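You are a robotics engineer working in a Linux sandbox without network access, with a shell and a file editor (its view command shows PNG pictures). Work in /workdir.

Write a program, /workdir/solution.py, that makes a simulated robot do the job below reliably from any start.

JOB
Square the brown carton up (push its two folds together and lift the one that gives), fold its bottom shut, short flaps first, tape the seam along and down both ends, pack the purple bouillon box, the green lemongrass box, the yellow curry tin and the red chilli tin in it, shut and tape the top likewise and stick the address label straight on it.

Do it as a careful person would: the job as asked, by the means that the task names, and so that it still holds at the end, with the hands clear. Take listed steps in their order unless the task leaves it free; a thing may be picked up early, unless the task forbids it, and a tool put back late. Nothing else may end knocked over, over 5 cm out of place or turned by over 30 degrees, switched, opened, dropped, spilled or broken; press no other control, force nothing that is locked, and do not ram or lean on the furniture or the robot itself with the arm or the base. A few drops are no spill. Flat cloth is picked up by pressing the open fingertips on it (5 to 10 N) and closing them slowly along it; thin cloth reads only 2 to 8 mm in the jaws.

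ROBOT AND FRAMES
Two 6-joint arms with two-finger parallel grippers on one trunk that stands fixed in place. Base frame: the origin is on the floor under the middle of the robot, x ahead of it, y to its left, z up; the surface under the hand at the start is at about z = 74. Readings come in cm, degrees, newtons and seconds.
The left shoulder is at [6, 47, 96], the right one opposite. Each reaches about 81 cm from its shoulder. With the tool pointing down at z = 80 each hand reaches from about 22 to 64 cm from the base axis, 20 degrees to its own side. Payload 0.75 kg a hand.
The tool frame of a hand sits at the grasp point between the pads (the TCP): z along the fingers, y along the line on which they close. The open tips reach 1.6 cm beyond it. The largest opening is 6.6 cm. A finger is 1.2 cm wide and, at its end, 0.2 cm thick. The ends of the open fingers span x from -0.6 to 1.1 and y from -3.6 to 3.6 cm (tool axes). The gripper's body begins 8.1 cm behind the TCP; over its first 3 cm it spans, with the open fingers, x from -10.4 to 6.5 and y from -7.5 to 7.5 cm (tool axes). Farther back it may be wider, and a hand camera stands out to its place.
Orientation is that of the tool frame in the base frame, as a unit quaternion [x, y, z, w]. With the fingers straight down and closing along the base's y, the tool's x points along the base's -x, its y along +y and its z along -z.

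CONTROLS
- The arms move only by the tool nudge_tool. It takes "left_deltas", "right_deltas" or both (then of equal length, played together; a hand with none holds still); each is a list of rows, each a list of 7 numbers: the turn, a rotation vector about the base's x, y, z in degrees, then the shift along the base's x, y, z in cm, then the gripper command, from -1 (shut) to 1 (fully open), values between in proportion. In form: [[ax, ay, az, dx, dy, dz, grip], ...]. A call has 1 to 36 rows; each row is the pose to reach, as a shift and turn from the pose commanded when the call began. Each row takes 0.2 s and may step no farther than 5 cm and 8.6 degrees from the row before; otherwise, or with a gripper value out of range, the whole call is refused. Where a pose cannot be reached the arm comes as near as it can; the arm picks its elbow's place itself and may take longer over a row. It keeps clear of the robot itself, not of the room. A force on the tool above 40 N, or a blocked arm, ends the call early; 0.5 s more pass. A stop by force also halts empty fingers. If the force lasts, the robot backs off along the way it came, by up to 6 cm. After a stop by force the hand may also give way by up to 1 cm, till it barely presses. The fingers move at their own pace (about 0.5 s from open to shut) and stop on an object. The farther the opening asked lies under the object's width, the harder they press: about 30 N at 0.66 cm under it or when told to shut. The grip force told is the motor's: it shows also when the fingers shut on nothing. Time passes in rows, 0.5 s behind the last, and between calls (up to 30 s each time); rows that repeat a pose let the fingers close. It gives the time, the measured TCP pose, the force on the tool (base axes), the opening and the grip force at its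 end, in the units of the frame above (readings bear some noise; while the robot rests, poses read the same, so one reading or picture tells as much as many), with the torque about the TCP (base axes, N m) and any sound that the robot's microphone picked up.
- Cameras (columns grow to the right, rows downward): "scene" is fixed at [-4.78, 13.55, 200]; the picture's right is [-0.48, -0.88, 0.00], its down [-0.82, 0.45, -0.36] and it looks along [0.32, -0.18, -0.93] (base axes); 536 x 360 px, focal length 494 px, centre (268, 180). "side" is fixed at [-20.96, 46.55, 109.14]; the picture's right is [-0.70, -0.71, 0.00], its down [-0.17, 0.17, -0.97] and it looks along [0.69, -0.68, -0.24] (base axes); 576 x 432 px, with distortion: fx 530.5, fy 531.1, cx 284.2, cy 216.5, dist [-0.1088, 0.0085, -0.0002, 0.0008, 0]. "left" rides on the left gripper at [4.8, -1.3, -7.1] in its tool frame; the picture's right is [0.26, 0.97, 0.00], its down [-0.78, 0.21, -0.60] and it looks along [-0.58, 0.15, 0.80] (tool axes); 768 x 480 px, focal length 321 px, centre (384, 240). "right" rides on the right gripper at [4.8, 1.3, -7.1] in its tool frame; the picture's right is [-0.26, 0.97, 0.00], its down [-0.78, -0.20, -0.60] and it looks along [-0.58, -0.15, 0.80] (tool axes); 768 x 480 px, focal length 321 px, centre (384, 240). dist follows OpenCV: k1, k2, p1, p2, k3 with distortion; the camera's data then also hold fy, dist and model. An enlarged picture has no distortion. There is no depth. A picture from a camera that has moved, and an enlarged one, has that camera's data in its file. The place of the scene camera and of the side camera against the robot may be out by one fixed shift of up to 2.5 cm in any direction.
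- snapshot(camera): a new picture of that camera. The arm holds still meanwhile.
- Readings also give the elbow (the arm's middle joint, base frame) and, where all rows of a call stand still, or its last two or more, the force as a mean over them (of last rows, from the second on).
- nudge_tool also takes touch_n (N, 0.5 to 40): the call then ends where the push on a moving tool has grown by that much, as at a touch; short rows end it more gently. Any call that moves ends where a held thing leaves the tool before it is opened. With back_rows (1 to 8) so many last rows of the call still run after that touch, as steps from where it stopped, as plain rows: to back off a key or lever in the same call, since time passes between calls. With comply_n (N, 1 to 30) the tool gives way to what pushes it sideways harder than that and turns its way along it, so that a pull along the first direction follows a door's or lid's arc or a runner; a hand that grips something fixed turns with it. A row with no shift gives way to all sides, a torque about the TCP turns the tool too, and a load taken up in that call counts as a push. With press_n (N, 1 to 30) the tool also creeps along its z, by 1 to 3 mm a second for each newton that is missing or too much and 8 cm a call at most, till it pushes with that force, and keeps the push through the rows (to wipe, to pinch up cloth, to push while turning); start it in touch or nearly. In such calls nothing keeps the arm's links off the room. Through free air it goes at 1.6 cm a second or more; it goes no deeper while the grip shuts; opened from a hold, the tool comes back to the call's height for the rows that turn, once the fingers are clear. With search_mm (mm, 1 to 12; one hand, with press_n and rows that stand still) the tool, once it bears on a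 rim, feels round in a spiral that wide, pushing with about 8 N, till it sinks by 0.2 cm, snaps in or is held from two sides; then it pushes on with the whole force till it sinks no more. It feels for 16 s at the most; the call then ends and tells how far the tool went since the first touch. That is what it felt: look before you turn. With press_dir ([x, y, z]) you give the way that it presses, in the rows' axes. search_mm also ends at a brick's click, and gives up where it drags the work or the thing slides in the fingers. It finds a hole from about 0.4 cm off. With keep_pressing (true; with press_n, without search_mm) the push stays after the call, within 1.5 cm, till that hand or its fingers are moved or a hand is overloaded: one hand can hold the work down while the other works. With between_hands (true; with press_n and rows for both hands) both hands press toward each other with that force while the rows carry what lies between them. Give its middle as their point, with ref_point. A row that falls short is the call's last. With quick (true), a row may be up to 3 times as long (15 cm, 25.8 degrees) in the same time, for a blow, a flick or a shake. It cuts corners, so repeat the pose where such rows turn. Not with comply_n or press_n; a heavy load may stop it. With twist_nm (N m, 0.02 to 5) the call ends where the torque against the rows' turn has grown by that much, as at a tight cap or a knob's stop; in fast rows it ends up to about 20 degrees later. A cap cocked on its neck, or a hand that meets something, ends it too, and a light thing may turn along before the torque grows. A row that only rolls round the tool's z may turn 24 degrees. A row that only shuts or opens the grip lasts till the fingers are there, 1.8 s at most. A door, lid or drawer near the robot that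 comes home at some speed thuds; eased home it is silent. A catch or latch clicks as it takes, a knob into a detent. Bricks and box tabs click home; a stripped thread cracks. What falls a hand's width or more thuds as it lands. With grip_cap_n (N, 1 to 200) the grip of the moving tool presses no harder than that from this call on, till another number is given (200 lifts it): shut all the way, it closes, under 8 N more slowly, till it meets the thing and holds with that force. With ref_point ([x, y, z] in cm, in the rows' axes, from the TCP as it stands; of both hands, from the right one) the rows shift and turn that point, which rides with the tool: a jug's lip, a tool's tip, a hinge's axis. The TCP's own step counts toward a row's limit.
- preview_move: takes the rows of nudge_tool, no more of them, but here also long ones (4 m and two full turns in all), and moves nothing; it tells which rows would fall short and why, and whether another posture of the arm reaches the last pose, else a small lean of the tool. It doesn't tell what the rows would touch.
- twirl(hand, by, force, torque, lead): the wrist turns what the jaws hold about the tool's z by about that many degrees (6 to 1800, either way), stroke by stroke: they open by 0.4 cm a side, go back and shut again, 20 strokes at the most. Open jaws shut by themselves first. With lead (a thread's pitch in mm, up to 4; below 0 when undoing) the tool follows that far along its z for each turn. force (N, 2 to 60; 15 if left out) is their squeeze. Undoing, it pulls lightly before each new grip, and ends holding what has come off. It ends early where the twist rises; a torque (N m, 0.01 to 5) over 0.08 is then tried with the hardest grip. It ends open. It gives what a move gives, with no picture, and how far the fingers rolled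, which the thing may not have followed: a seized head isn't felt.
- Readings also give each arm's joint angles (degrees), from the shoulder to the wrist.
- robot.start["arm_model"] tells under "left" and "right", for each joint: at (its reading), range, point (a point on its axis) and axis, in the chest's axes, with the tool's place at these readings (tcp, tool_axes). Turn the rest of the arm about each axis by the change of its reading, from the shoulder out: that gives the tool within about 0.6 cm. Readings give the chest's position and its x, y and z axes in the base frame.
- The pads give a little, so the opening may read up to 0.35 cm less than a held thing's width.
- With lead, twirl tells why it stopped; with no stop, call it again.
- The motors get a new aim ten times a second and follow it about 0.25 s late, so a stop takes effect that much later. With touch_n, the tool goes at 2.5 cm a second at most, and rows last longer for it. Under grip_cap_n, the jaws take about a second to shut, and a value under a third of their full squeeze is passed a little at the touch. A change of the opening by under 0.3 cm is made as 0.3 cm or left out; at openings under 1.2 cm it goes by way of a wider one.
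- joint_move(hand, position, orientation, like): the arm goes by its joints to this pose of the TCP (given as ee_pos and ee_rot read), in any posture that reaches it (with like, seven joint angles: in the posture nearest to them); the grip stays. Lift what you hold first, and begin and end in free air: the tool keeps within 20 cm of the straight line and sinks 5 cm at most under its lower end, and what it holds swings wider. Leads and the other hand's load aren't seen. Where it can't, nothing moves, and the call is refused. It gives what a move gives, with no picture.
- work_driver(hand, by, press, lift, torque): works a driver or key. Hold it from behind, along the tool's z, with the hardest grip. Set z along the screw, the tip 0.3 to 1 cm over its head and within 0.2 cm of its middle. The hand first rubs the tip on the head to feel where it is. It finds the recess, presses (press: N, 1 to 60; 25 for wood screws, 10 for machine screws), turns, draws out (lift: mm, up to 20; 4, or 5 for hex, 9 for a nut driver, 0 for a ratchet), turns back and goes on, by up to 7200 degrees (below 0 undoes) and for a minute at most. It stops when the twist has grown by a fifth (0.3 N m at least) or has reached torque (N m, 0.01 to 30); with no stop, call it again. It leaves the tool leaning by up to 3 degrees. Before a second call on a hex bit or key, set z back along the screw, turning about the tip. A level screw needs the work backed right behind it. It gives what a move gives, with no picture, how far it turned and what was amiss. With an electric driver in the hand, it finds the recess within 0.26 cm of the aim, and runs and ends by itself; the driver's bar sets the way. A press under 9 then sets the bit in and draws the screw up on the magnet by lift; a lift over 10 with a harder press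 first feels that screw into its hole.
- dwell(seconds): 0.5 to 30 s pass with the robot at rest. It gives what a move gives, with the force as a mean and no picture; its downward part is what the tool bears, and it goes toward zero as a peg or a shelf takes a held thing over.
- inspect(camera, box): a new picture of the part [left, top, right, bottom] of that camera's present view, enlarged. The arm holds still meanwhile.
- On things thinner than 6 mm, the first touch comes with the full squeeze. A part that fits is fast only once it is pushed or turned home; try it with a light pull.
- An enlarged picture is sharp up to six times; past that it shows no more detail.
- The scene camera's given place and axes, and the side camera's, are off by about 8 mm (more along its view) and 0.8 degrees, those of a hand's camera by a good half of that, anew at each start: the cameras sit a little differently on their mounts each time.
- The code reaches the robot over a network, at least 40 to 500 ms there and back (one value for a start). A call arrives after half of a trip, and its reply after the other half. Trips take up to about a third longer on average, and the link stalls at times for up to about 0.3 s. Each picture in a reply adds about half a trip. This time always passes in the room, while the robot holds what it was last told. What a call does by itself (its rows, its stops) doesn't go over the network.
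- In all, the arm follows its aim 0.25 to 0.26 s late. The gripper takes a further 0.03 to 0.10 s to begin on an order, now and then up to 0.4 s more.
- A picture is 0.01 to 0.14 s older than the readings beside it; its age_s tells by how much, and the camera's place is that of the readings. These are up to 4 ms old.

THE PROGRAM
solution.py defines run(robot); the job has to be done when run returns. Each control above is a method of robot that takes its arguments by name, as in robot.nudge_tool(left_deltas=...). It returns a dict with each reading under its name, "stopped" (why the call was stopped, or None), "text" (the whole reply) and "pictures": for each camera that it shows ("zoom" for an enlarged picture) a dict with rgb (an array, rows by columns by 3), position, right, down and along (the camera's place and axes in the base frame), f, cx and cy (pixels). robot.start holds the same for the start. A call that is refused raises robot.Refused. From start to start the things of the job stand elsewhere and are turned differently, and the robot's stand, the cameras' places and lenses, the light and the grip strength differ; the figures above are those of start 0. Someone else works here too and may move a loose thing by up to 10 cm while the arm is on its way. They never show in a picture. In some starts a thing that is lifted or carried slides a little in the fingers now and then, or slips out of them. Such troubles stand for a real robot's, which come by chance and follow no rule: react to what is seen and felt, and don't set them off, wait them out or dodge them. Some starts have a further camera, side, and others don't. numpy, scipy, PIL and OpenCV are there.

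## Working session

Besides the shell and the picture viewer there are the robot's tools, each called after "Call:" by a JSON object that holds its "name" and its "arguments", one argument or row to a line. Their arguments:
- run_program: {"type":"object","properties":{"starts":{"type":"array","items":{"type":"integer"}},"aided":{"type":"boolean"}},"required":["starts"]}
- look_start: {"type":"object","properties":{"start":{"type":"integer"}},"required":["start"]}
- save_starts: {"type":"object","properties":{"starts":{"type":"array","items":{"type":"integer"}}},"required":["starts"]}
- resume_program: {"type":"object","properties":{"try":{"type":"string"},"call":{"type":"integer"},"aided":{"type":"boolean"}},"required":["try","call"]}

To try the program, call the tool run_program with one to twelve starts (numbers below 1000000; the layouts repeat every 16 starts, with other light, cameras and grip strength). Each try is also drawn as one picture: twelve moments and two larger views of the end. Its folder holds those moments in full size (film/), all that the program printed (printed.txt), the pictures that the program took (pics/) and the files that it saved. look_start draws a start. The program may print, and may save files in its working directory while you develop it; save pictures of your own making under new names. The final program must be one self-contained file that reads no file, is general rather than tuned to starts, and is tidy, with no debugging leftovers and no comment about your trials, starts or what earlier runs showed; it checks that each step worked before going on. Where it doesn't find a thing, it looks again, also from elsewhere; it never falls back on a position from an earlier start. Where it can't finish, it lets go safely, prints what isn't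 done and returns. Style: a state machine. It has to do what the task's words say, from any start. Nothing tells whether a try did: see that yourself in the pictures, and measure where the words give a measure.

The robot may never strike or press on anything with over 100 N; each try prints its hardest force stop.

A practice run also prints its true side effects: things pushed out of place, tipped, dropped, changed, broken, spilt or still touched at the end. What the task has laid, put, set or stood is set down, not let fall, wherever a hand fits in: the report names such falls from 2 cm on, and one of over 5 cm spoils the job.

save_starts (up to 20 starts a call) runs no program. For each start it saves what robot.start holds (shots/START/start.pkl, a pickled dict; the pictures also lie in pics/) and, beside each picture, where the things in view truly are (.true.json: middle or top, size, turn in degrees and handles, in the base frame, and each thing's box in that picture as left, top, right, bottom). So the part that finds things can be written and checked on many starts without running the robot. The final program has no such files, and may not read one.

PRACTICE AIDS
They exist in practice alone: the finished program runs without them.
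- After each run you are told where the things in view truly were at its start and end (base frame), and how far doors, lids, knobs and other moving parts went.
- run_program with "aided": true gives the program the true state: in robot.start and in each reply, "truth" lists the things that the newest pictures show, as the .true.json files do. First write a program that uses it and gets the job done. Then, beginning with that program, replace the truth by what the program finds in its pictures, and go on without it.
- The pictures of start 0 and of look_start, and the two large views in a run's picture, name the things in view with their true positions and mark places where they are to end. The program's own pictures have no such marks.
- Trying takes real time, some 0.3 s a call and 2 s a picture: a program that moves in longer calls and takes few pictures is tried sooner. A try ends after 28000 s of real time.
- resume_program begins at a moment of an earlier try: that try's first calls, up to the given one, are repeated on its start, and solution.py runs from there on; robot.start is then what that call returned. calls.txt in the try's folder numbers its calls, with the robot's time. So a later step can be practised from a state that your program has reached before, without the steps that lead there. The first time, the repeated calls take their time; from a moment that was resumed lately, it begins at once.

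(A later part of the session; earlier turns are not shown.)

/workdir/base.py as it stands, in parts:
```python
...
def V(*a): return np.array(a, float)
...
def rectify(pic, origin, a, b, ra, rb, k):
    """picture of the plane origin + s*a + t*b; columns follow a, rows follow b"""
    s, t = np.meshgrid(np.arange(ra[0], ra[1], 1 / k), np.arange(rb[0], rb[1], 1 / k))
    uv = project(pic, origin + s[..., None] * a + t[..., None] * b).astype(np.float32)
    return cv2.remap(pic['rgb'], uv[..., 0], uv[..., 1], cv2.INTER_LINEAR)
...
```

```bash
cd /workdir && wc -l base.py solution.py && cat base.py
```

```text
  276 base.py
   36 solution.py
  312 total
import numpy as np, cv2, time
from scipy.spatial.transform import Rotation as Rot
np.set_printoptions(precision=2, suppress=True, linewidth=160)
X, Y, Z = np.eye(3)
SIDES = ('left', 'right')
def V(*a): return np.array(a, float)
def unit(v):
    v = np.asarray(v, float); return v / max(np.linalg.norm(v), 1e-9)
def turn(axis, deg): return Rot.from_rotvec(unit(axis) * np.radians(deg)).as_matrix()
def rotvec(R): return np.degrees(Rot.from_matrix(R).as_rotvec())
def from_rotvec(v): return Rot.from_rotvec(np.radians(v)).as_matrix()
def pose(R=None, p=(0, 0, 0)):
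    T = np.eye(4); T[:3, 3] = p
    if R is not None: T[:3, :3] = R
    return T
def inv(T): return pose(T[:3, :3].T, -T[:3, :3].T @ T[:3, 3])
def at(T, p): return np.asarray(p, float) @ T[:3, :3].T + T[:3, 3]
def shifted(T, d):
    T = T.copy(); T[:3, 3] += d; return T
def about(point, axis, deg):
    R = turn(axis, deg); return pose(R, np.asarray(point) - R @ point)
def aim(z, y=None, x=None):
    z = unit(z)
    if y is None: y = np.cross(z, x)
    y = unit(y - z * (np.asarray(y) @ z))
    return np.column_stack([np.cross(y, z), y, z])
def heading(deg): return V(np.cos(np.radians(deg)), np.sin(np.radians(deg)), 0)
def blend(A, B, t):
    return pose(from_rotvec(rotvec(B[:3, :3] @ A[:3, :3].T) * t) @ A[:3, :3], A[:3, 3] + (B[:3, 3] - A[:3, 3]) * t)
def gap(A, B): return np.linalg.norm(A[:3, 3] - B[:3, 3]), np.linalg.norm(rotvec(B[:3, :3] @ A[:3, :3].T))

LIM = np.array([[-175, 175], [-104, 70], [2, 178], [-175, 175], [-105, 126], [-175, 175]], float)
L1, L2, L3, OFF = np.hypot(6, 30), 30.0, 20.0, np.degrees(np.arctan2(6, 30))
R0 = np.column_stack([-Z, Y, X])
def sgn(side): return 1.0 if side == 'left' else -1.0
def shoulder(side): return V(6, 47 * sgn(side), 96)
def fk(side, q, links=False):
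    s = sgn(side)
    R = turn(Z, -s * q[0]) @ turn(Y, q[1])
    e = shoulder(side) + R @ V(6, 0, 30)
    R = R @ turn(Y, q[2] - 90)
    w = e + R @ V(30, 0, 0)
    R = R @ turn(X, -s * q[3]) @ turn(Y, q[4]) @ turn(X, -s * q[5])
    T = pose(R @ R0, w + R @ V(20, 0, 0))
    return (T, e, w) if links else T
def ik(side, T):
    """all postures (elbow up)"""
    s = sgn(side)
    w = T[:3, 3] - L3 * T[:3, 2] - shoulder(side)
    d = np.linalg.norm(w)
    if d > L1 + L2 - 0.05: return []
    q0 = -s * np.degrees(np.arctan2(w[1], w[0]))
    a = np.degrees(np.arccos(np.clip((L1 ** 2 + d * d - L2 ** 2) / (2 * L1 * d), -1, 1)))
    b = np.degrees(np.arccos(np.clip((L1 ** 2 + L2 ** 2 - d * d) / (2 * L1 * L2), -1, 1)))
    q1 = np.degrees(np.arctan2(np.hypot(w[0], w[1]), w[2])) - a - OFF
    q2 = 180 - b + OFF
    R = (turn(Z, -s * q0) @ turn(Y, q1 + q2 - 90)).T @ T[:3, :3] @ R0.T
    out = []
    for f in (1, -1):
        q4 = f * np.degrees(np.arccos(np.clip(R[0, 0], -1, 1)))
        q3 = np.degrees(np.arctan2(f * R[1, 0], -f * R[2, 0]))
        q5 = np.degrees(np.arctan2(f * R[0, 1], f * R[0, 2]))
        out.append(V(q0, q1, q2, -s * q3, q4, -s * q5))
    return out
def margin(q): return min((q - LIM[:, 0]).min(), (LIM[:, 1] - q).min())

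def arm_angles(side, T):
    w = T[:3, 3] - L3 * T[:3, 2] - shoulder(side); d = min(np.linalg.norm(w), L1 + L2 - 0.05)
    a = np.degrees(np.arccos(np.clip((L1 ** 2 + d * d - L2 ** 2) / (2 * L1 * d), -1, 1)))
    b = np.degrees(np.arccos(np.clip((L1 ** 2 + L2 ** 2 - d * d) / (2 * L1 * L2), -1, 1)))
    return V(-sgn(side) * np.degrees(np.arctan2(w[1], w[0])), np.degrees(np.arctan2(np.hypot(w[0], w[1]), w[2])) - a - OFF, 180 - b + OFF)

class Hands:
    def __init__(self, robot):
        self.robot = robot; self.truth = {}; self.n = 0
        self.take(robot.start)
        self.cmd = {s: self.tcp(s) for s in SIDES}
        self.aim = {s: self.tcp(s) for s in SIDES}
        self.grip = {s: (-1.0 if self.r[s + '_grip_force'] > 3 else self.r[s + '_grip_width'] / 3.3 - 1) for s in SIDES}
        self.grip = {s: (1.0 if g > 0.97 else g) for s, g in self.grip.items()}
        self.way = {s: np.zeros(3) for s in SIDES}
        self.slack = {s: np.array([[0, 0.12], [-0.5, 0.65], [-0.2, 0.38]]) for s in SIDES}
        self.doubt = {s: np.array([np.diag([0.05, 0.005]), np.diag([0.2, 0.05]), np.diag([0.2, 0.03])]) for s in SIDES}
    def take(self, r):
        if 'left_ee_pos' in r: self.r = r
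        if 'truth' in r: self.truth = {t['name']: t for t in r['truth']}
        return r
    def tcp(self, s): return pose(Rot.from_quat(self.r[s + '_ee_rot']).as_matrix(), self.r[s + '_ee_pos'])
    def q(self, s): return np.delete(np.array(self.r[s + '_joint angles'], float), 2)
    def force(self, s): return np.array(self.r[s + '_wrist_force'], float)
    def width(self, s): return self.r[s + '_grip_width']
    def call(self, name, **k):
        self.n += 1
        return self.take(getattr(self.robot, name)(**k))
    def lead(self, s, path):
        """commands that carry the joints through their dead band onto the wanted poses"""
        out = []; last = arm_angles(s, self.aim[s])
        for T in path:
            q = arm_angles(s, T); step = q - last; last = q
            self.way[s] = np.clip(self.way[s] + step / 0.08, -1, 1)
            extra = self.slack[s][:, 0] + self.slack[s][:, 1] * self.way[s]
            out.append(fk(s, [*(q + extra), 0, 0, 0]) @ inv(fk(s, [*q, 0, 0, 0])) @ T)
        return out
    def learn(self, s, before):
        now = arm_angles(s, self.tcp(s)); miss = arm_angles(s, self.cmd[s]) - now
        for j in range(3):
            if abs(self.way[s][j]) == 1 and (now[j] - before[j]) * self.way[s][j] > 0.3:
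                h = V(1, self.way[s][j]); P = self.doubt[s][j] + np.diag([0.02, 0.0005]); e = miss[j] - h @ self.slack[s][j]
                if abs(e) < 1.2:
                    k = P @ h / (h @ P @ h + 0.04); self.slack[s][j] += k * e; self.doubt[s][j] = P - np.outer(k, h @ P)
    def play(self, paths, grips=None, free=True, **opt):
        """paths: side -> list of poses (one per row)"""
        n = max(len(p) for p in paths.values())
        for k in range(0, n, 36):
            args = {}; before = {s: arm_angles(s, self.tcp(s)) for s in paths}
            for s, p in paths.items():
                p = (list(p) + [p[-1]] * n)[k:min(n, k + 36)]
                g = (grips or {}).get(s, self.grip[s])
                g = [g] * n if np.isscalar(g) else (list(g) + [g[-1]] * n)
                C = self.cmd[s]; led = self.lead(s, p)
                for i, T in enumerate(led):
                    A = led[i - 1] if i else C
                    led[i] = blend(A, T, min(1, 1 / max(1e-6, *(np.array(gap(A, T)) / (4.9, 8.4)))))
                args[s + '_deltas'] = [[*map(float, rotvec(T[:3, :3] @ C[:3, :3].T)), *map(float, T[:3, 3] - C[:3, 3]), float(g[k + i])] for i, T in enumerate(led)]
                self.cmd[s], self.aim[s], self.grip[s] = led[-1].copy(), p[-1].copy(), g[k + len(p) - 1]
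            r = self.call('nudge_tool', **args, **opt)
            if r['stopped'] or 'short' in r['text']:
                print('  !', self.n, r['stopped'], [l[:150] for l in r['text'].split('\n') if 'short' in l])
                for s in paths: self.cmd[s] = self.tcp(s); self.aim[s] = self.tcp(s); self.way[s] *= 0
                return r
            if free:
                for s in paths: self.learn(s, before[s])
        return r
    def move(self, left=None, right=None, cm=3.0, deg=6.5, gl=None, gr=None, hold=0, **opt):
        """waypoints per hand (equal count), straight between them"""
        goals = {s: (g if isinstance(g, list) else [g]) for s, g in (('left', left), ('right', right)) if g is not None}
        grips = {s: g for s, g in (('left', gl), ('right', gr)) if g is not None}
        for s in grips: goals.setdefault(s, [self.aim[s]])
        m = max(len(g) for g in goals.values())
        goals = {s: g + [g[-1]] * (m - len(g)) for s, g in goals.items()}
        paths = {s: [] for s in goals}; last = {s: self.aim[s] for s in goals}
        for i in range(m):
            n = max(1, *[int(np.ceil(max(np.array(gap(last[s], goals[s][i])) / (cm, deg)) - 1e-6)) for s in goals])
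            for s in goals:
                paths[s] += [blend(last[s], goals[s][i], (k + 1) / n) for k in range(n)]
                last[s] = goals[s][i]
        for s in goals: paths[s] += [last[s]] * hold
        return self.play(paths, grips, **opt)
    def swing(self, s, T, q=None):
        if q is None:
            c = [q for q in ik(s, T) if margin(q) > 0]
            q = min(c, key=lambda q: np.abs(q - self.q(s)).sum()) if c else None
        k = {} if q is None else dict(like=[float(v) for v in np.insert(q, 2, 0)])
        r = self.call('joint_move', hand=s, position=[float(v) for v in T[:3, 3]], orientation=[float(v) for v in Rot.from_matrix(T[:3, :3]).as_quat()], **k)
        self.cmd[s] = self.tcp(s) if r['stopped'] else T.copy()
        self.aim[s] = self.tcp(s); self.way[s] *= 0; self.doubt[s][:, 0, 0] += (0.02, 0.4, 0.2)
        if r['stopped']: print('  ! swing', self.n, r['stopped'])
        return r
    def snap(self, cam): return self.call('snapshot', camera=cam)['pictures'][cam]
    def zoom(self, cam, box): return self.call('inspect', camera=cam, box=[int(v) for v in box])['pictures']['zoom']
    def show(self, tag='', which='lr'):
        f = lambda v: ','.join(f'{x:.1f}' for x in v); g = lambda v: ','.join(f'{x:.0f}' for x in v)
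        print(f"[{self.n}] {tag}", *[f"{s[0].upper()} p({f(self.tcp(s)[:3, 3])}) e({f(self.tcp(s)[:3, 3] - self.aim[s][:3, 3])}) F({g(self.force(s))}) w{self.width(s):.1f}" for s in SIDES if s[0] in which])
def project(pic, P):
    d = np.asarray(P, float) - pic['position']
    z = d @ np.asarray(pic['along']); x = d @ np.asarray(pic['right']) / z; y = d @ np.asarray(pic['down']) / z
    if 'dist' in pic:
        k1, k2, p1, p2, k3 = pic['dist']; r2 = x * x + y * y; g = 1 + k1 * r2 + k2 * r2 ** 2 + k3 * r2 ** 3
        x, y = x * g + 2 * p1 * x * y + p2 * (r2 + 2 * x * x), y * g + p1 * (r2 + 2 * y * y) + 2 * p2 * x * y
    return np.stack([pic['cx'] + pic['f'] * x, pic['cy'] + pic.get('fy', pic['f']) * y], -1)
def ray(pic, uv):
    uv = np.asarray(uv, float)
    return np.asarray(pic['along']) + ((uv[..., :1] - pic['cx']) * np.asarray(pic['right']) + (uv[..., 1:] - pic['cy']) * np.asarray(pic['down'])) / pic['f']
def on_level(pic, uv, z):
    d = ray(pic, uv); return pic['position'] + d * ((z - pic['position'][2]) / d[..., 2:])
def zoom_at(H, cam, P, size):
    pic = H.robot.start['pictures'][cam] if cam in H.robot.start.get('pictures', {}) else H.__dict__.setdefault('_' + cam, None) or H.snap(cam)
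    H.__dict__['_' + cam] = pic
    h, w = pic['rgb'].shape[:2]
    c = project(pic, P); r = min(w / 2, pic['f'] * size / 2 / np.linalg.norm(np.asarray(P) - pic['position'])); ry = r * h / w
    c = np.clip(c, [r, ry], [w - r, h - ry])
    return H.zoom(cam, [c[0] - r, c[1] - ry, c[0] + r, c[1] + ry])
def look_pose(side, eye, target, up=Z):
    """tool pose whose camera sits at eye and looks at target; tool x leans toward up"""
    s = sgn(side)
    al = unit(V(-0.58, 0.15 * s, 0.80)); c = V(4.8, -1.3 * s, -7.1)
    R = aim(np.asarray(target) - eye, x=up) @ aim(al, x=X).T
    return pose(R, eye - R @ c)

TABLE, TIP = 74.0, 1.6
def box_points(x, y, z, n=3):
    return np.stack(np.meshgrid(np.linspace(*x, n), np.linspace(*y, n), np.linspace(*z, n)), -1).reshape(-1, 3)
def hand_points(side, w):
    pts = []
    for d in (0, 1.5, 3, 4.5, 6.4, 8.5):
        hx = 0.55 + 0.33 * d if d < 7 else 2.0
        for s in (1, -1):
            for y in (w / 2 + 0.07 * max(0, d - 1.5), w / 2 + min(2.6, 0.2 + 0.37 * d)):
                pts += [(hx, s * y, TIP - d), (-hx, s * y, TIP - d)]
    c = -1.3 * sgn(side)
    return np.vstack([pts, box_points((-3, 2.7), (-7.5, 7.5), (-11, -8.1), 4), box_points((-3.5, 2), (-2.5, 2.5), (-22, -11), 4),
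                      box_points((4.3, 6.5), (c - 1.2, c + 1.2), (-9.5, -7), 2), box_points((-11.5, -5), (-2.3, 2.3), (-14, -9))])
def tip_pose(R, p, off=(0, 0, TIP)): return pose(R, np.asarray(p) - R @ np.asarray(off, float))
def best_q(side, T):
    c = ik(side, T)
    return c[0].round(0) if c else None
def carton_truth(H, tag=''):
    t = H.truth; out = []
    if 'brown carton' in t: c = t['brown carton']; out.append(f"C {c['centre']} yaw {c['yaw']} tilt {c['tilt']}")
    for n, e in sorted(t.items()):
        if 'now' in e: (abs(e['now']) > 0.6 and 'back wall' not in n and 'right wall' not in n) and out.append(''.join(w[0] for w in n.split()[2:]) + f":{e['now']:.1f}")
    print('    truth', tag, ' '.join(out))

def tilt(d, t): return unit(unit(d) * np.sin(np.radians(t)) - Z * np.cos(np.radians(t)))
def feel(H, s, d, most, step=0.35, lag=0.45):
    """step along d until the hand stays behind; returns measured pose at contact, leaves it pressing"""
    d = unit(d); last = H.tcp(s)[:3, 3] @ d; behind = max(-0.2, min(0.2, H.aim[s][:3, 3] @ d - last))
    for k in range(int(most / step) + 1):
        H.move(**{s: shifted(H.aim[s], d * step)}, hold=1, free=False)
        now = H.tcp(s)[:3, 3] @ d
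        if now - last < 0.5 * step and (H.aim[s][:3, 3] @ d - now - behind > lag or -H.force(s) @ d > 11): return H.tcp(s)
        last = now
    return None
def follow(side, poses, q=None):
    """joint paths through the poses: list of (worst margin, [q...])"""
    sols = [ik(side, T) for T in poses]
    if not all(sols): return []
    out = []
    for first in (sols[0] if q is None else [min(sols[0], key=lambda a: np.abs((a - q + 180) % 360 - 180).sum())]):
        qs = [first if q is None else q + (first - q + 180) % 360 - 180]
        for c in sols[1:]:
            d = min([(a - qs[-1] + 180) % 360 - 180 for a in c], key=lambda d: np.abs(d).sum())
            qs.append(qs[-1] + d)
        out.append((min(margin(a) for a in qs), qs))
    return sorted(out, key=lambda o: -o[0])
def dense(poses, cm=2.0, deg=6.0):
    out = [poses[0]]
    for B in poses[1:]:
        A = out[-1]; n = max(1, int(np.ceil(max(np.array(gap(A, B)) / (cm, deg)) - 1e-6)))
        out += [blend(A, B, (k + 1) / n) for k in range(n)]
    return out
def check(side, poses, tag=''):
    r = follow(side, dense(poses))
    print('  check', side, tag, [(round(m), qs[0].round(0).tolist(), qs[-1].round(0).tolist()) for m, qs in r[:1]])
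    return r[0][1][0] if r else None

def frame(H):
    c = H.truth['brown carton']; u = heading(c['yaw']); return V(*c['centre'][:2], TABLE), u, np.cross(Z, u)
def load_pic(path):
    import json
    p = json.load(open(path.replace('.png', '.json'))); p = {k: (np.array(v, float) if isinstance(v, list) else v) for k, v in p.items()}
    p['rgb'] = cv2.imread(path)[..., ::-1].copy(); return p
def rectify(pic, origin, a, b, ra, rb, k):
    """picture of the plane origin + s*a + t*b; columns follow a, rows follow b"""
    s, t = np.meshgrid(np.arange(ra[0], ra[1], 1 / k), np.arange(rb[0], rb[1], 1 / k))
    uv = project(pic, origin + s[..., None] * a + t[..., None] * b).astype(np.float32)
    return cv2.remap(pic['rgb'], uv[..., 0], uv[..., 1], cv2.INTER_LINEAR)
def gridded(im, ra, rb, k, step=2):
    im = np.ascontiguousarray(im[..., ::-1])
    for s in range(int(np.ceil(ra[0] / step)) * step, int(ra[1]), step):
        for t in range(int(np.ceil(rb[0] / step)) * step, int(rb[1]), step):
            cv2.circle(im, (int((s - ra[0]) * k), int((t - rb[0]) * k)), 1, (0, 255, 0), -1)
        cv2.putText(im, str(s), (int((s - ra[0]) * k) - 6, 12), 0, 0.4, (255, 0, 0))
    for t in range(int(np.ceil(rb[0] / step)) * step, int(rb[1]), step): cv2.putText(im, str(t), (0, int((t - rb[0]) * k) + 4), 0, 0.4, (255, 0, 0))
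    return im
ROLLER = V(14.15, -5.05, 0)
def gun_true(H):
    """gun pose from truth, assuming its g_z stays level or near: from centre, handle point"""
    g = H.truth['red tape gun']; t = np.radians(g['tilt'])
    gx = heading(g['yaw']) * np.cos(t) - Z * np.sin(t); gy = heading(g['yaw'] + 90)
    return pose(np.column_stack([gx, gy, np.cross(gx, gy)]), g['centre'])
def gun_pose(nose, travel, lean):
    """gun hanging nose down, handle leaning toward the travel direction by lean degrees"""
    gx = -Z * np.cos(np.radians(lean)) - travel * np.sin(np.radians(lean)); gz = np.cross(travel, -Z) * 1.0
    gz = np.cross(-Z, -travel); R = np.column_stack([gx, np.cross(gz, gx), gz])
    return pose(R, nose - R @ ROLLER)
```

```bash
cd /workdir && cat solution.py && ls runs | tail -8 && ls shots/0 shots/0/pics && cat shots/0/pics/*scene*.true.json | head -120
```

```text
import sys; sys.path.insert(0,'/workdir')
from base import *
def run(robot):
    H=Hands(robot)
    o,u,v=frame(H)
    RL=aim(tilt(u,35),x=-u); RR=aim(tilt(v,30),x=u)
    s=np.sign(-RR[2,1]); off=(0,3.3*s,TIP)
    Lp=o+2.5*u+1*v; Rp=o+13.5*u-14.5*v
    q=check('right',[tip_pose(RR,Rp+Z*8,off),tip_pose(RR,Rp-Z,off),tip_pose(RR,Rp+8*v+4*Z,off)])
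    H.swing('right',tip_pose(RR,Rp+Z*12,off),q); H.swing('left',tip_pose(RL,Lp+Z*12))
    H.move(left=tip_pose(RL,Lp+Z*6),right=tip_pose(RR,Rp+Z*6,off))
    H.move(left=tip_pose(RL,Lp+Z*2.2),right=tip_pose(RR,Rp+Z*1.0,off),hold=1)
    TL=feel(H,'left',-Z,3); TR=feel(H,'right',-Z,3); H.show('touch')
    H.move(left=shifted(TL,-Z*1.5),free=False)
    o2,u,v=frame(H); d=(o2-o)@v+0.9
    def tip(r,phi): return shifted(TR,v*(d+14.5-5.1-r*np.cos(np.radians(phi)))+Z*(0.9+r*np.sin(np.radians(phi))))
    H.move(right=[shifted(TR,Z*0.35),shifted(TR,Z*0.35+v*(d+3.2))],cm=0.5,hold=1,free=False); H.show('in'); carton_truth(H)
    for way in (((6.1,5),(5.8,20),(5.5,35)),((5.3,50),(5.3,70)),((5.3,90),(5.3,110))):
        H.move(right=[tip(*w) for w in way],cm=0.5,hold=1,free=False); H.show(way[-1]); carton_truth(H)
    H.move(right=[tip(5.5,60),tip(7,40)],left=shifted(TL,Z*7),cm=1); carton_truth(H)
    H.snap('scene')
    o,u,v=frame(H)
    RP=aim(tilt(v,40),x=-u); P=o+7*u-10.8*v+Z*0.35
    RG=aim(tilt(u,50),x=-u); G=o+7*u-5.3*v+Z*6
    q=check('right',[tip_pose(RP,P+Z*8),tip_pose(RP,P-Z)])
    arc=[pose(RG,G+15*(u*(np.cos(np.radians(a))-1)+Z*np.sin(np.radians(a)))) for a in range(0,111,5)]
    check('left',[H.aim['left']]+arc)
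    H.move(gr=-1,right=shifted(H.aim['right'],Z*8-v*2))
    H.swing('right',tip_pose(RP,P+Z*10),q)
    H.move(right=tip_pose(RP,P+Z*5),left=pose(RG,G+Z*4-u*5))
    H.move(right=tip_pose(RP,P+Z*1.0),hold=1)
    TR=feel(H,'right',-Z,3); H.move(right=shifted(TR,-Z*0.6),left=pose(RG,G),free=False,cm=1.5); H.move(gl=-1,hold=3,free=False); H.show('pinch'); carton_truth(H)
    for k in (2,4,8,12,16,19,21):
        H.move(left=arc[k-1:k+1],cm=0.7,hold=1,free=False); H.show(k*5); carton_truth(H)
    H.snap('side')
    H.move(gl=1,hold=3,free=False); carton_truth(H)
025_start8
026_start2
027_start2
028_start2
029_start2
030_start2
031_start2
032_start8
shots/0:
pics
start.pkl

shots/0/pics:
000_left.json
000_left.png
000_left.true.json
000_right.json
000_right.png
000_right.true.json
000_scene.json
000_scene.png
000_scene.true.json
000_side.json
000_side.png
000_side.true.json
{"time_s": 0.0, "things": [{"name": "brown carton", "centre": [40.5, -16.9, 74.2], "size": [22.0, 10.1, 0.4], "yaw": -94.0, "tilt": 0, "foot_top_z": [74.0, 74.3]}, {"name": "purple bouillon box", "centre": [26.2, 4.3, 75.6], "size": [9.8, 5.0, 3.2], "yaw": 63.0, "tilt": 0, "foot_top_z": [74.0, 77.2], "box": [214, 231, 253, 254]}, {"name": "brown carton inside", "top": [36.1, -16.6, 81.8], "size": [20.8, 13.8], "yaw": -94.0}, {"name": "green lemongrass box", "centre": [30.8, 15.3, 75.7], "size": [11.0, 4.4, 3.4], "yaw": -166.0, "tilt": 0, "foot_top_z": [74.0, 77.4], "box": [167, 225, 209, 270]}, {"name": "yellow curry tin", "centre": [44.7, 1.9, 75.9], "size": [5.2, 5.2, 3.8], "yaw": -104.0, "tilt": 0, "foot_top_z": [74.0, 77.8], "box": [201, 173, 221, 191]}, {"name": "red chilli tin", "centre": [35.7, 1.9, 75.8], "size": [4.6, 4.6, 3.6], "yaw": -130.0, "tilt": 0, "foot_top_z": [74.0, 77.6], "box": [216, 197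, 234, 218]}, {"name": "address label", "centre": [54.2, 8.5, 81.5], "size": [7.6, 11.4, 0.0], "yaw": -88.0, "tilt": 0, "foot_top_z": [81.4, 81.6], "box": [148, 133, 177, 167]}, {"name": "brown carton left wall", "centre": [40.8, -13.4, 74.8], "moves": "turns", "axis": [-1.0, 0.08, 0.0], "pivot": [40.2, -20.9, 74.9], "now": 2.0, "shut_open": [90.0, 0.0], "box": [235, 143, 298, 193]}, {"name": "brown carton left bottom flap", "centre": [32.4, -12.8, 74.8], "handles": [[29.2, -14.9, 74.9]], "moves": "turns", "axis": [-0.08, -1.0, 0.03], "pivot": [36.2, -13.1, 74.8], "now": 0.0, "shut_open": [90.0, 0.0], "box": [250, 172, 309, 217]}, {"name": "brown carton front bottom flap", "centre": [31.7, -16.2, 74.2], "handles": [[29.0, -12.4, 74.2]], "moves": "turns", "axis": [0.08, 1.0, 0.0], "pivot": [35.5, -16.5, 74.2], "now": 0.0, "shut_open": [90.0, 0.0], "box": [251, 173, 333, 219]}, {"name": "brown carton back wall", "centre": [39.4, -31.9, 75.1], "moves": "turns", "axis": [-1.0, 0.08, 0.0], "pivot": [38.5, -42.8, 74.9], "now": 178.0, "shut_open": [90.0, 0.0], "box": [283, 114, 369, 173]}, {"name": "brown carton back bottom flap", "centre": [30.5, -31.2, 75.1], "handles": [[27.3, -34.5, 75.1]], "moves": "turns", "axis": [-0.08, -1.0, 0.0], "pivot": [34.3, -31.5, 75.1], "now": 0.0, "shut_open": [90.0, 0.0], "box": [300, 144, 381, 196]}, {"name": "brown carton left top flap", "centre": [49.3, -14.1, 74.8], "handles": [[52.3, -14.3, 74.8]], "moves": "turns", "axis": [0.08, 1.0, -0.03], "pivot": [45.5, -13.8, 74.8], "now": 0.0, "shut_open": [90.0, 0.0], "box": [228, 125, 283, 164]}, {"name": "brown carton front top flap", "centre": [49.4, -17.6, 74.2], "handles": [[52.4, -17.8, 74.2]], "moves": "turns", "axis": [-0.08, -1.0, 0.0], "pivot": [45.6, -17.3, 74.2], "now": 0.0, "shut_open":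 [90.0, 0.0]}, {"name": "brown carton back top flap", "centre": [48.2, -32.6, 75.1], "handles": [[51.2, -32.8, 75.1]], "moves": "turns", "axis": [0.08, 1.0, 0.0], "pivot": [44.4, -32.3, 75.1], "now": 0.0, "shut_open": [90.0, 0.0], "box": [282, 108, 351, 140]}, {"name": "label feeder", "centre": [56.8, 8.5, 77.7], "size": [12.0, 11.8, 7.5], "yaw": -88.0, "tilt": 0, "foot_top_z": [74.0, 81.5], "box": [137, 125, 178, 181]}]}
```

View /workdir/start0/pics/000_scene.png

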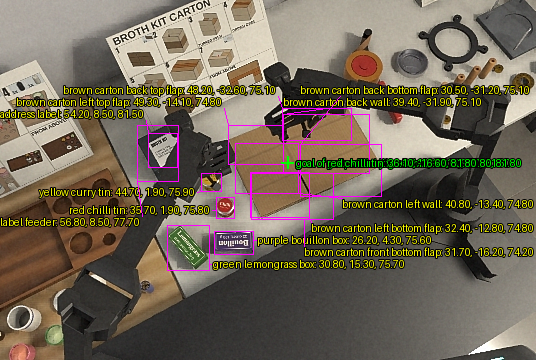

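```bash
cd /workdir
cat layout.py; python3 layout.py; ls tmp | head -50
```

```text
import json,glob,numpy as np,cv2
def things(s):
    out={}
    for f in glob.glob(f'shots/{s}/pics/*.true.json'):
        for t in json.load(open(f))['things']: out[t['name']]=t
    return out
if __name__=='__main__':
    W=400;k=3.0
    tiles=[]
    for s in range(16):
        T=things(s); im=np.full((210,W,3),255,np.uint8)
        P=lambda p:(int((45-p[1])*k),int((80-p[0])*k))
        def rect(c,sz,yaw,col):
            u=np.array([np.cos(np.radians(yaw)),np.sin(np.radians(yaw))]);v=np.array([-u[1],u[0]])
            cv2.polylines(im,[np.array([P(np.array(c[:2])+a*u*sz[0]/2+b*v*sz[1]/2) for a,b in((1,1),(1,-1),(-1,-1),(-1,1))])],True,col,1,cv2.LINE_AA)
        for x in (20,40,60): cv2.line(im,P((x,50)),P((x,-90)),(225,225,225))
        for y in (20,0,-20,-40,-60): cv2.line(im,P((0,y)),P((90,y)),(225,225,225))
        for n,t in T.items():
            if n=='brown carton':
                u=np.array([np.cos(np.radians(t['yaw'])),np.sin(np.radians(t['yaw']))]); rect(np.array(t['centre'][:2])+7.5*u,(37,25),t['yaw'],(30,90,150))
            elif 'size' in t and 'centre' in t:
                col={'pur':(150,0,150),'gre':(0,150,0),'yel':(0,190,220),'red':(0,0,220)}.get(n[:3],(60,60,60))
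                if 'tin' in n: cv2.circle(im,P(t['centre']),int(t['size'][0]/2*k),col,1,cv2.LINE_AA)
                else: rect(t['centre'],t['size'],t['yaw'],col)
        cv2.putText(im,str(s),(3,15),0,0.5,(0,0,0)); im[-1]=0; im[:,-1]=0
        tiles.append(im)
        print(s,[n for n in T if 'carton' not in n and 'tin' not in n and 'box' not in n], T.get('red tape gun',{}).get('centre'),T.get('red tape gun',{}).get('yaw'))
    cv2.imwrite('tmp/m.png',np.vstack([np.hstack(tiles[i:i+4]) for i in range(0,16,4)]))
0 ['address label', 'label feeder'] None None
1 ['address label', 'blue toothpick holder'] None None
2 ['address label'] None None
3 ['address label', 'black pepper shaker', 'label feeder', 'blue toothpick holder', 'white salt shaker'] None None
4 ['address label', 'black pepper shaker', 'blue toothpick holder'] None None
5 ['address label'] None None
6 ['address label'] None None
7 ['address label', 'label feeder', 'blue toothpick holder', 'black pepper shaker'] None None
8 ['address label'] None None
9 ['address label'] None None
10 ['address label'] None None
11 ['address label', 'blue toothpick holder', 'black pepper shaker', 'small sherry glass', 'white salt shaker'] None None
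12 ['address label'] None None
13 ['address label', 'blue toothpick holder', 'black pepper shaker'] None None
14 ['address label'] None None
15 ['address label', 'blue toothpick holder'] None None
an1.py
m.png
sc0.png
sc1.png
```

View /workdir/tmp/m.png

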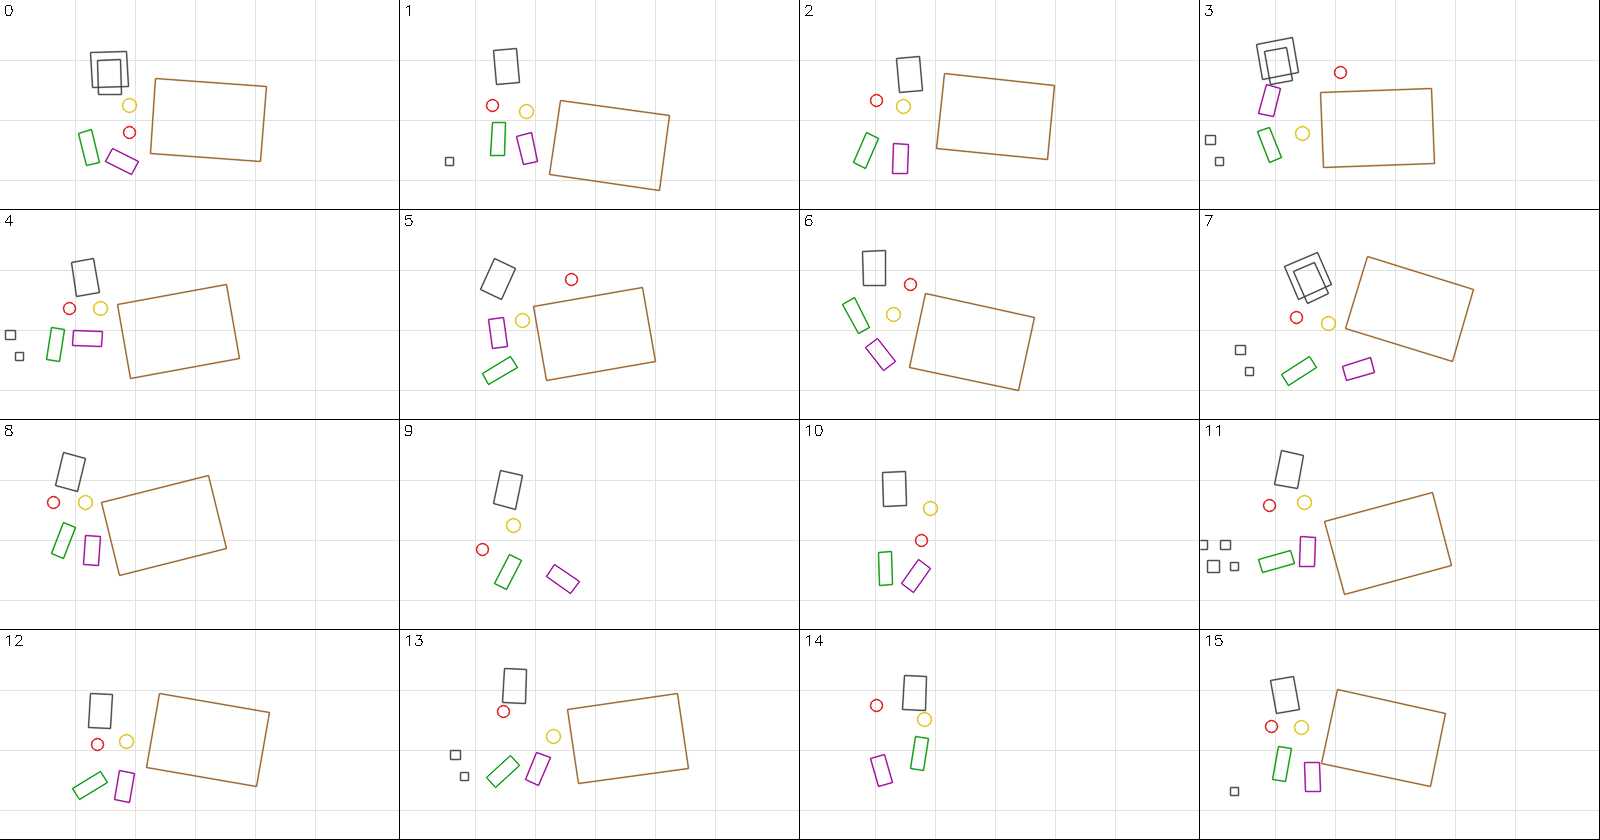

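```bash
cd /workdir && cp tmp/m.png tmp/layouts.png && python3 - <<'EOF'
import pickle,cv2,numpy as np,sys
sys.path.insert(0,'/workdir')
from base import *
tiles=[]
for s in range(16):
    st=pickle.load(open(f'shots/{s}/start.pkl','rb'))
    pic=st['pictures']['scene']
    im=rectify(pic,V(0,0,74),-Y,-X,(-40,75),(-80,-12),3.4)
    im=np.ascontiguousarray(im[...,::-1])
    cv2.putText(im,str(s),(3,15),0,0.6,(0,255,0),2)
    tiles.append(im)
cv2.imwrite('tmp/top.png',np.vstack([np.hstack(tiles[i:i+4]) for i in range(0,16,4)]))
EOF
```

```text
(no output)
```

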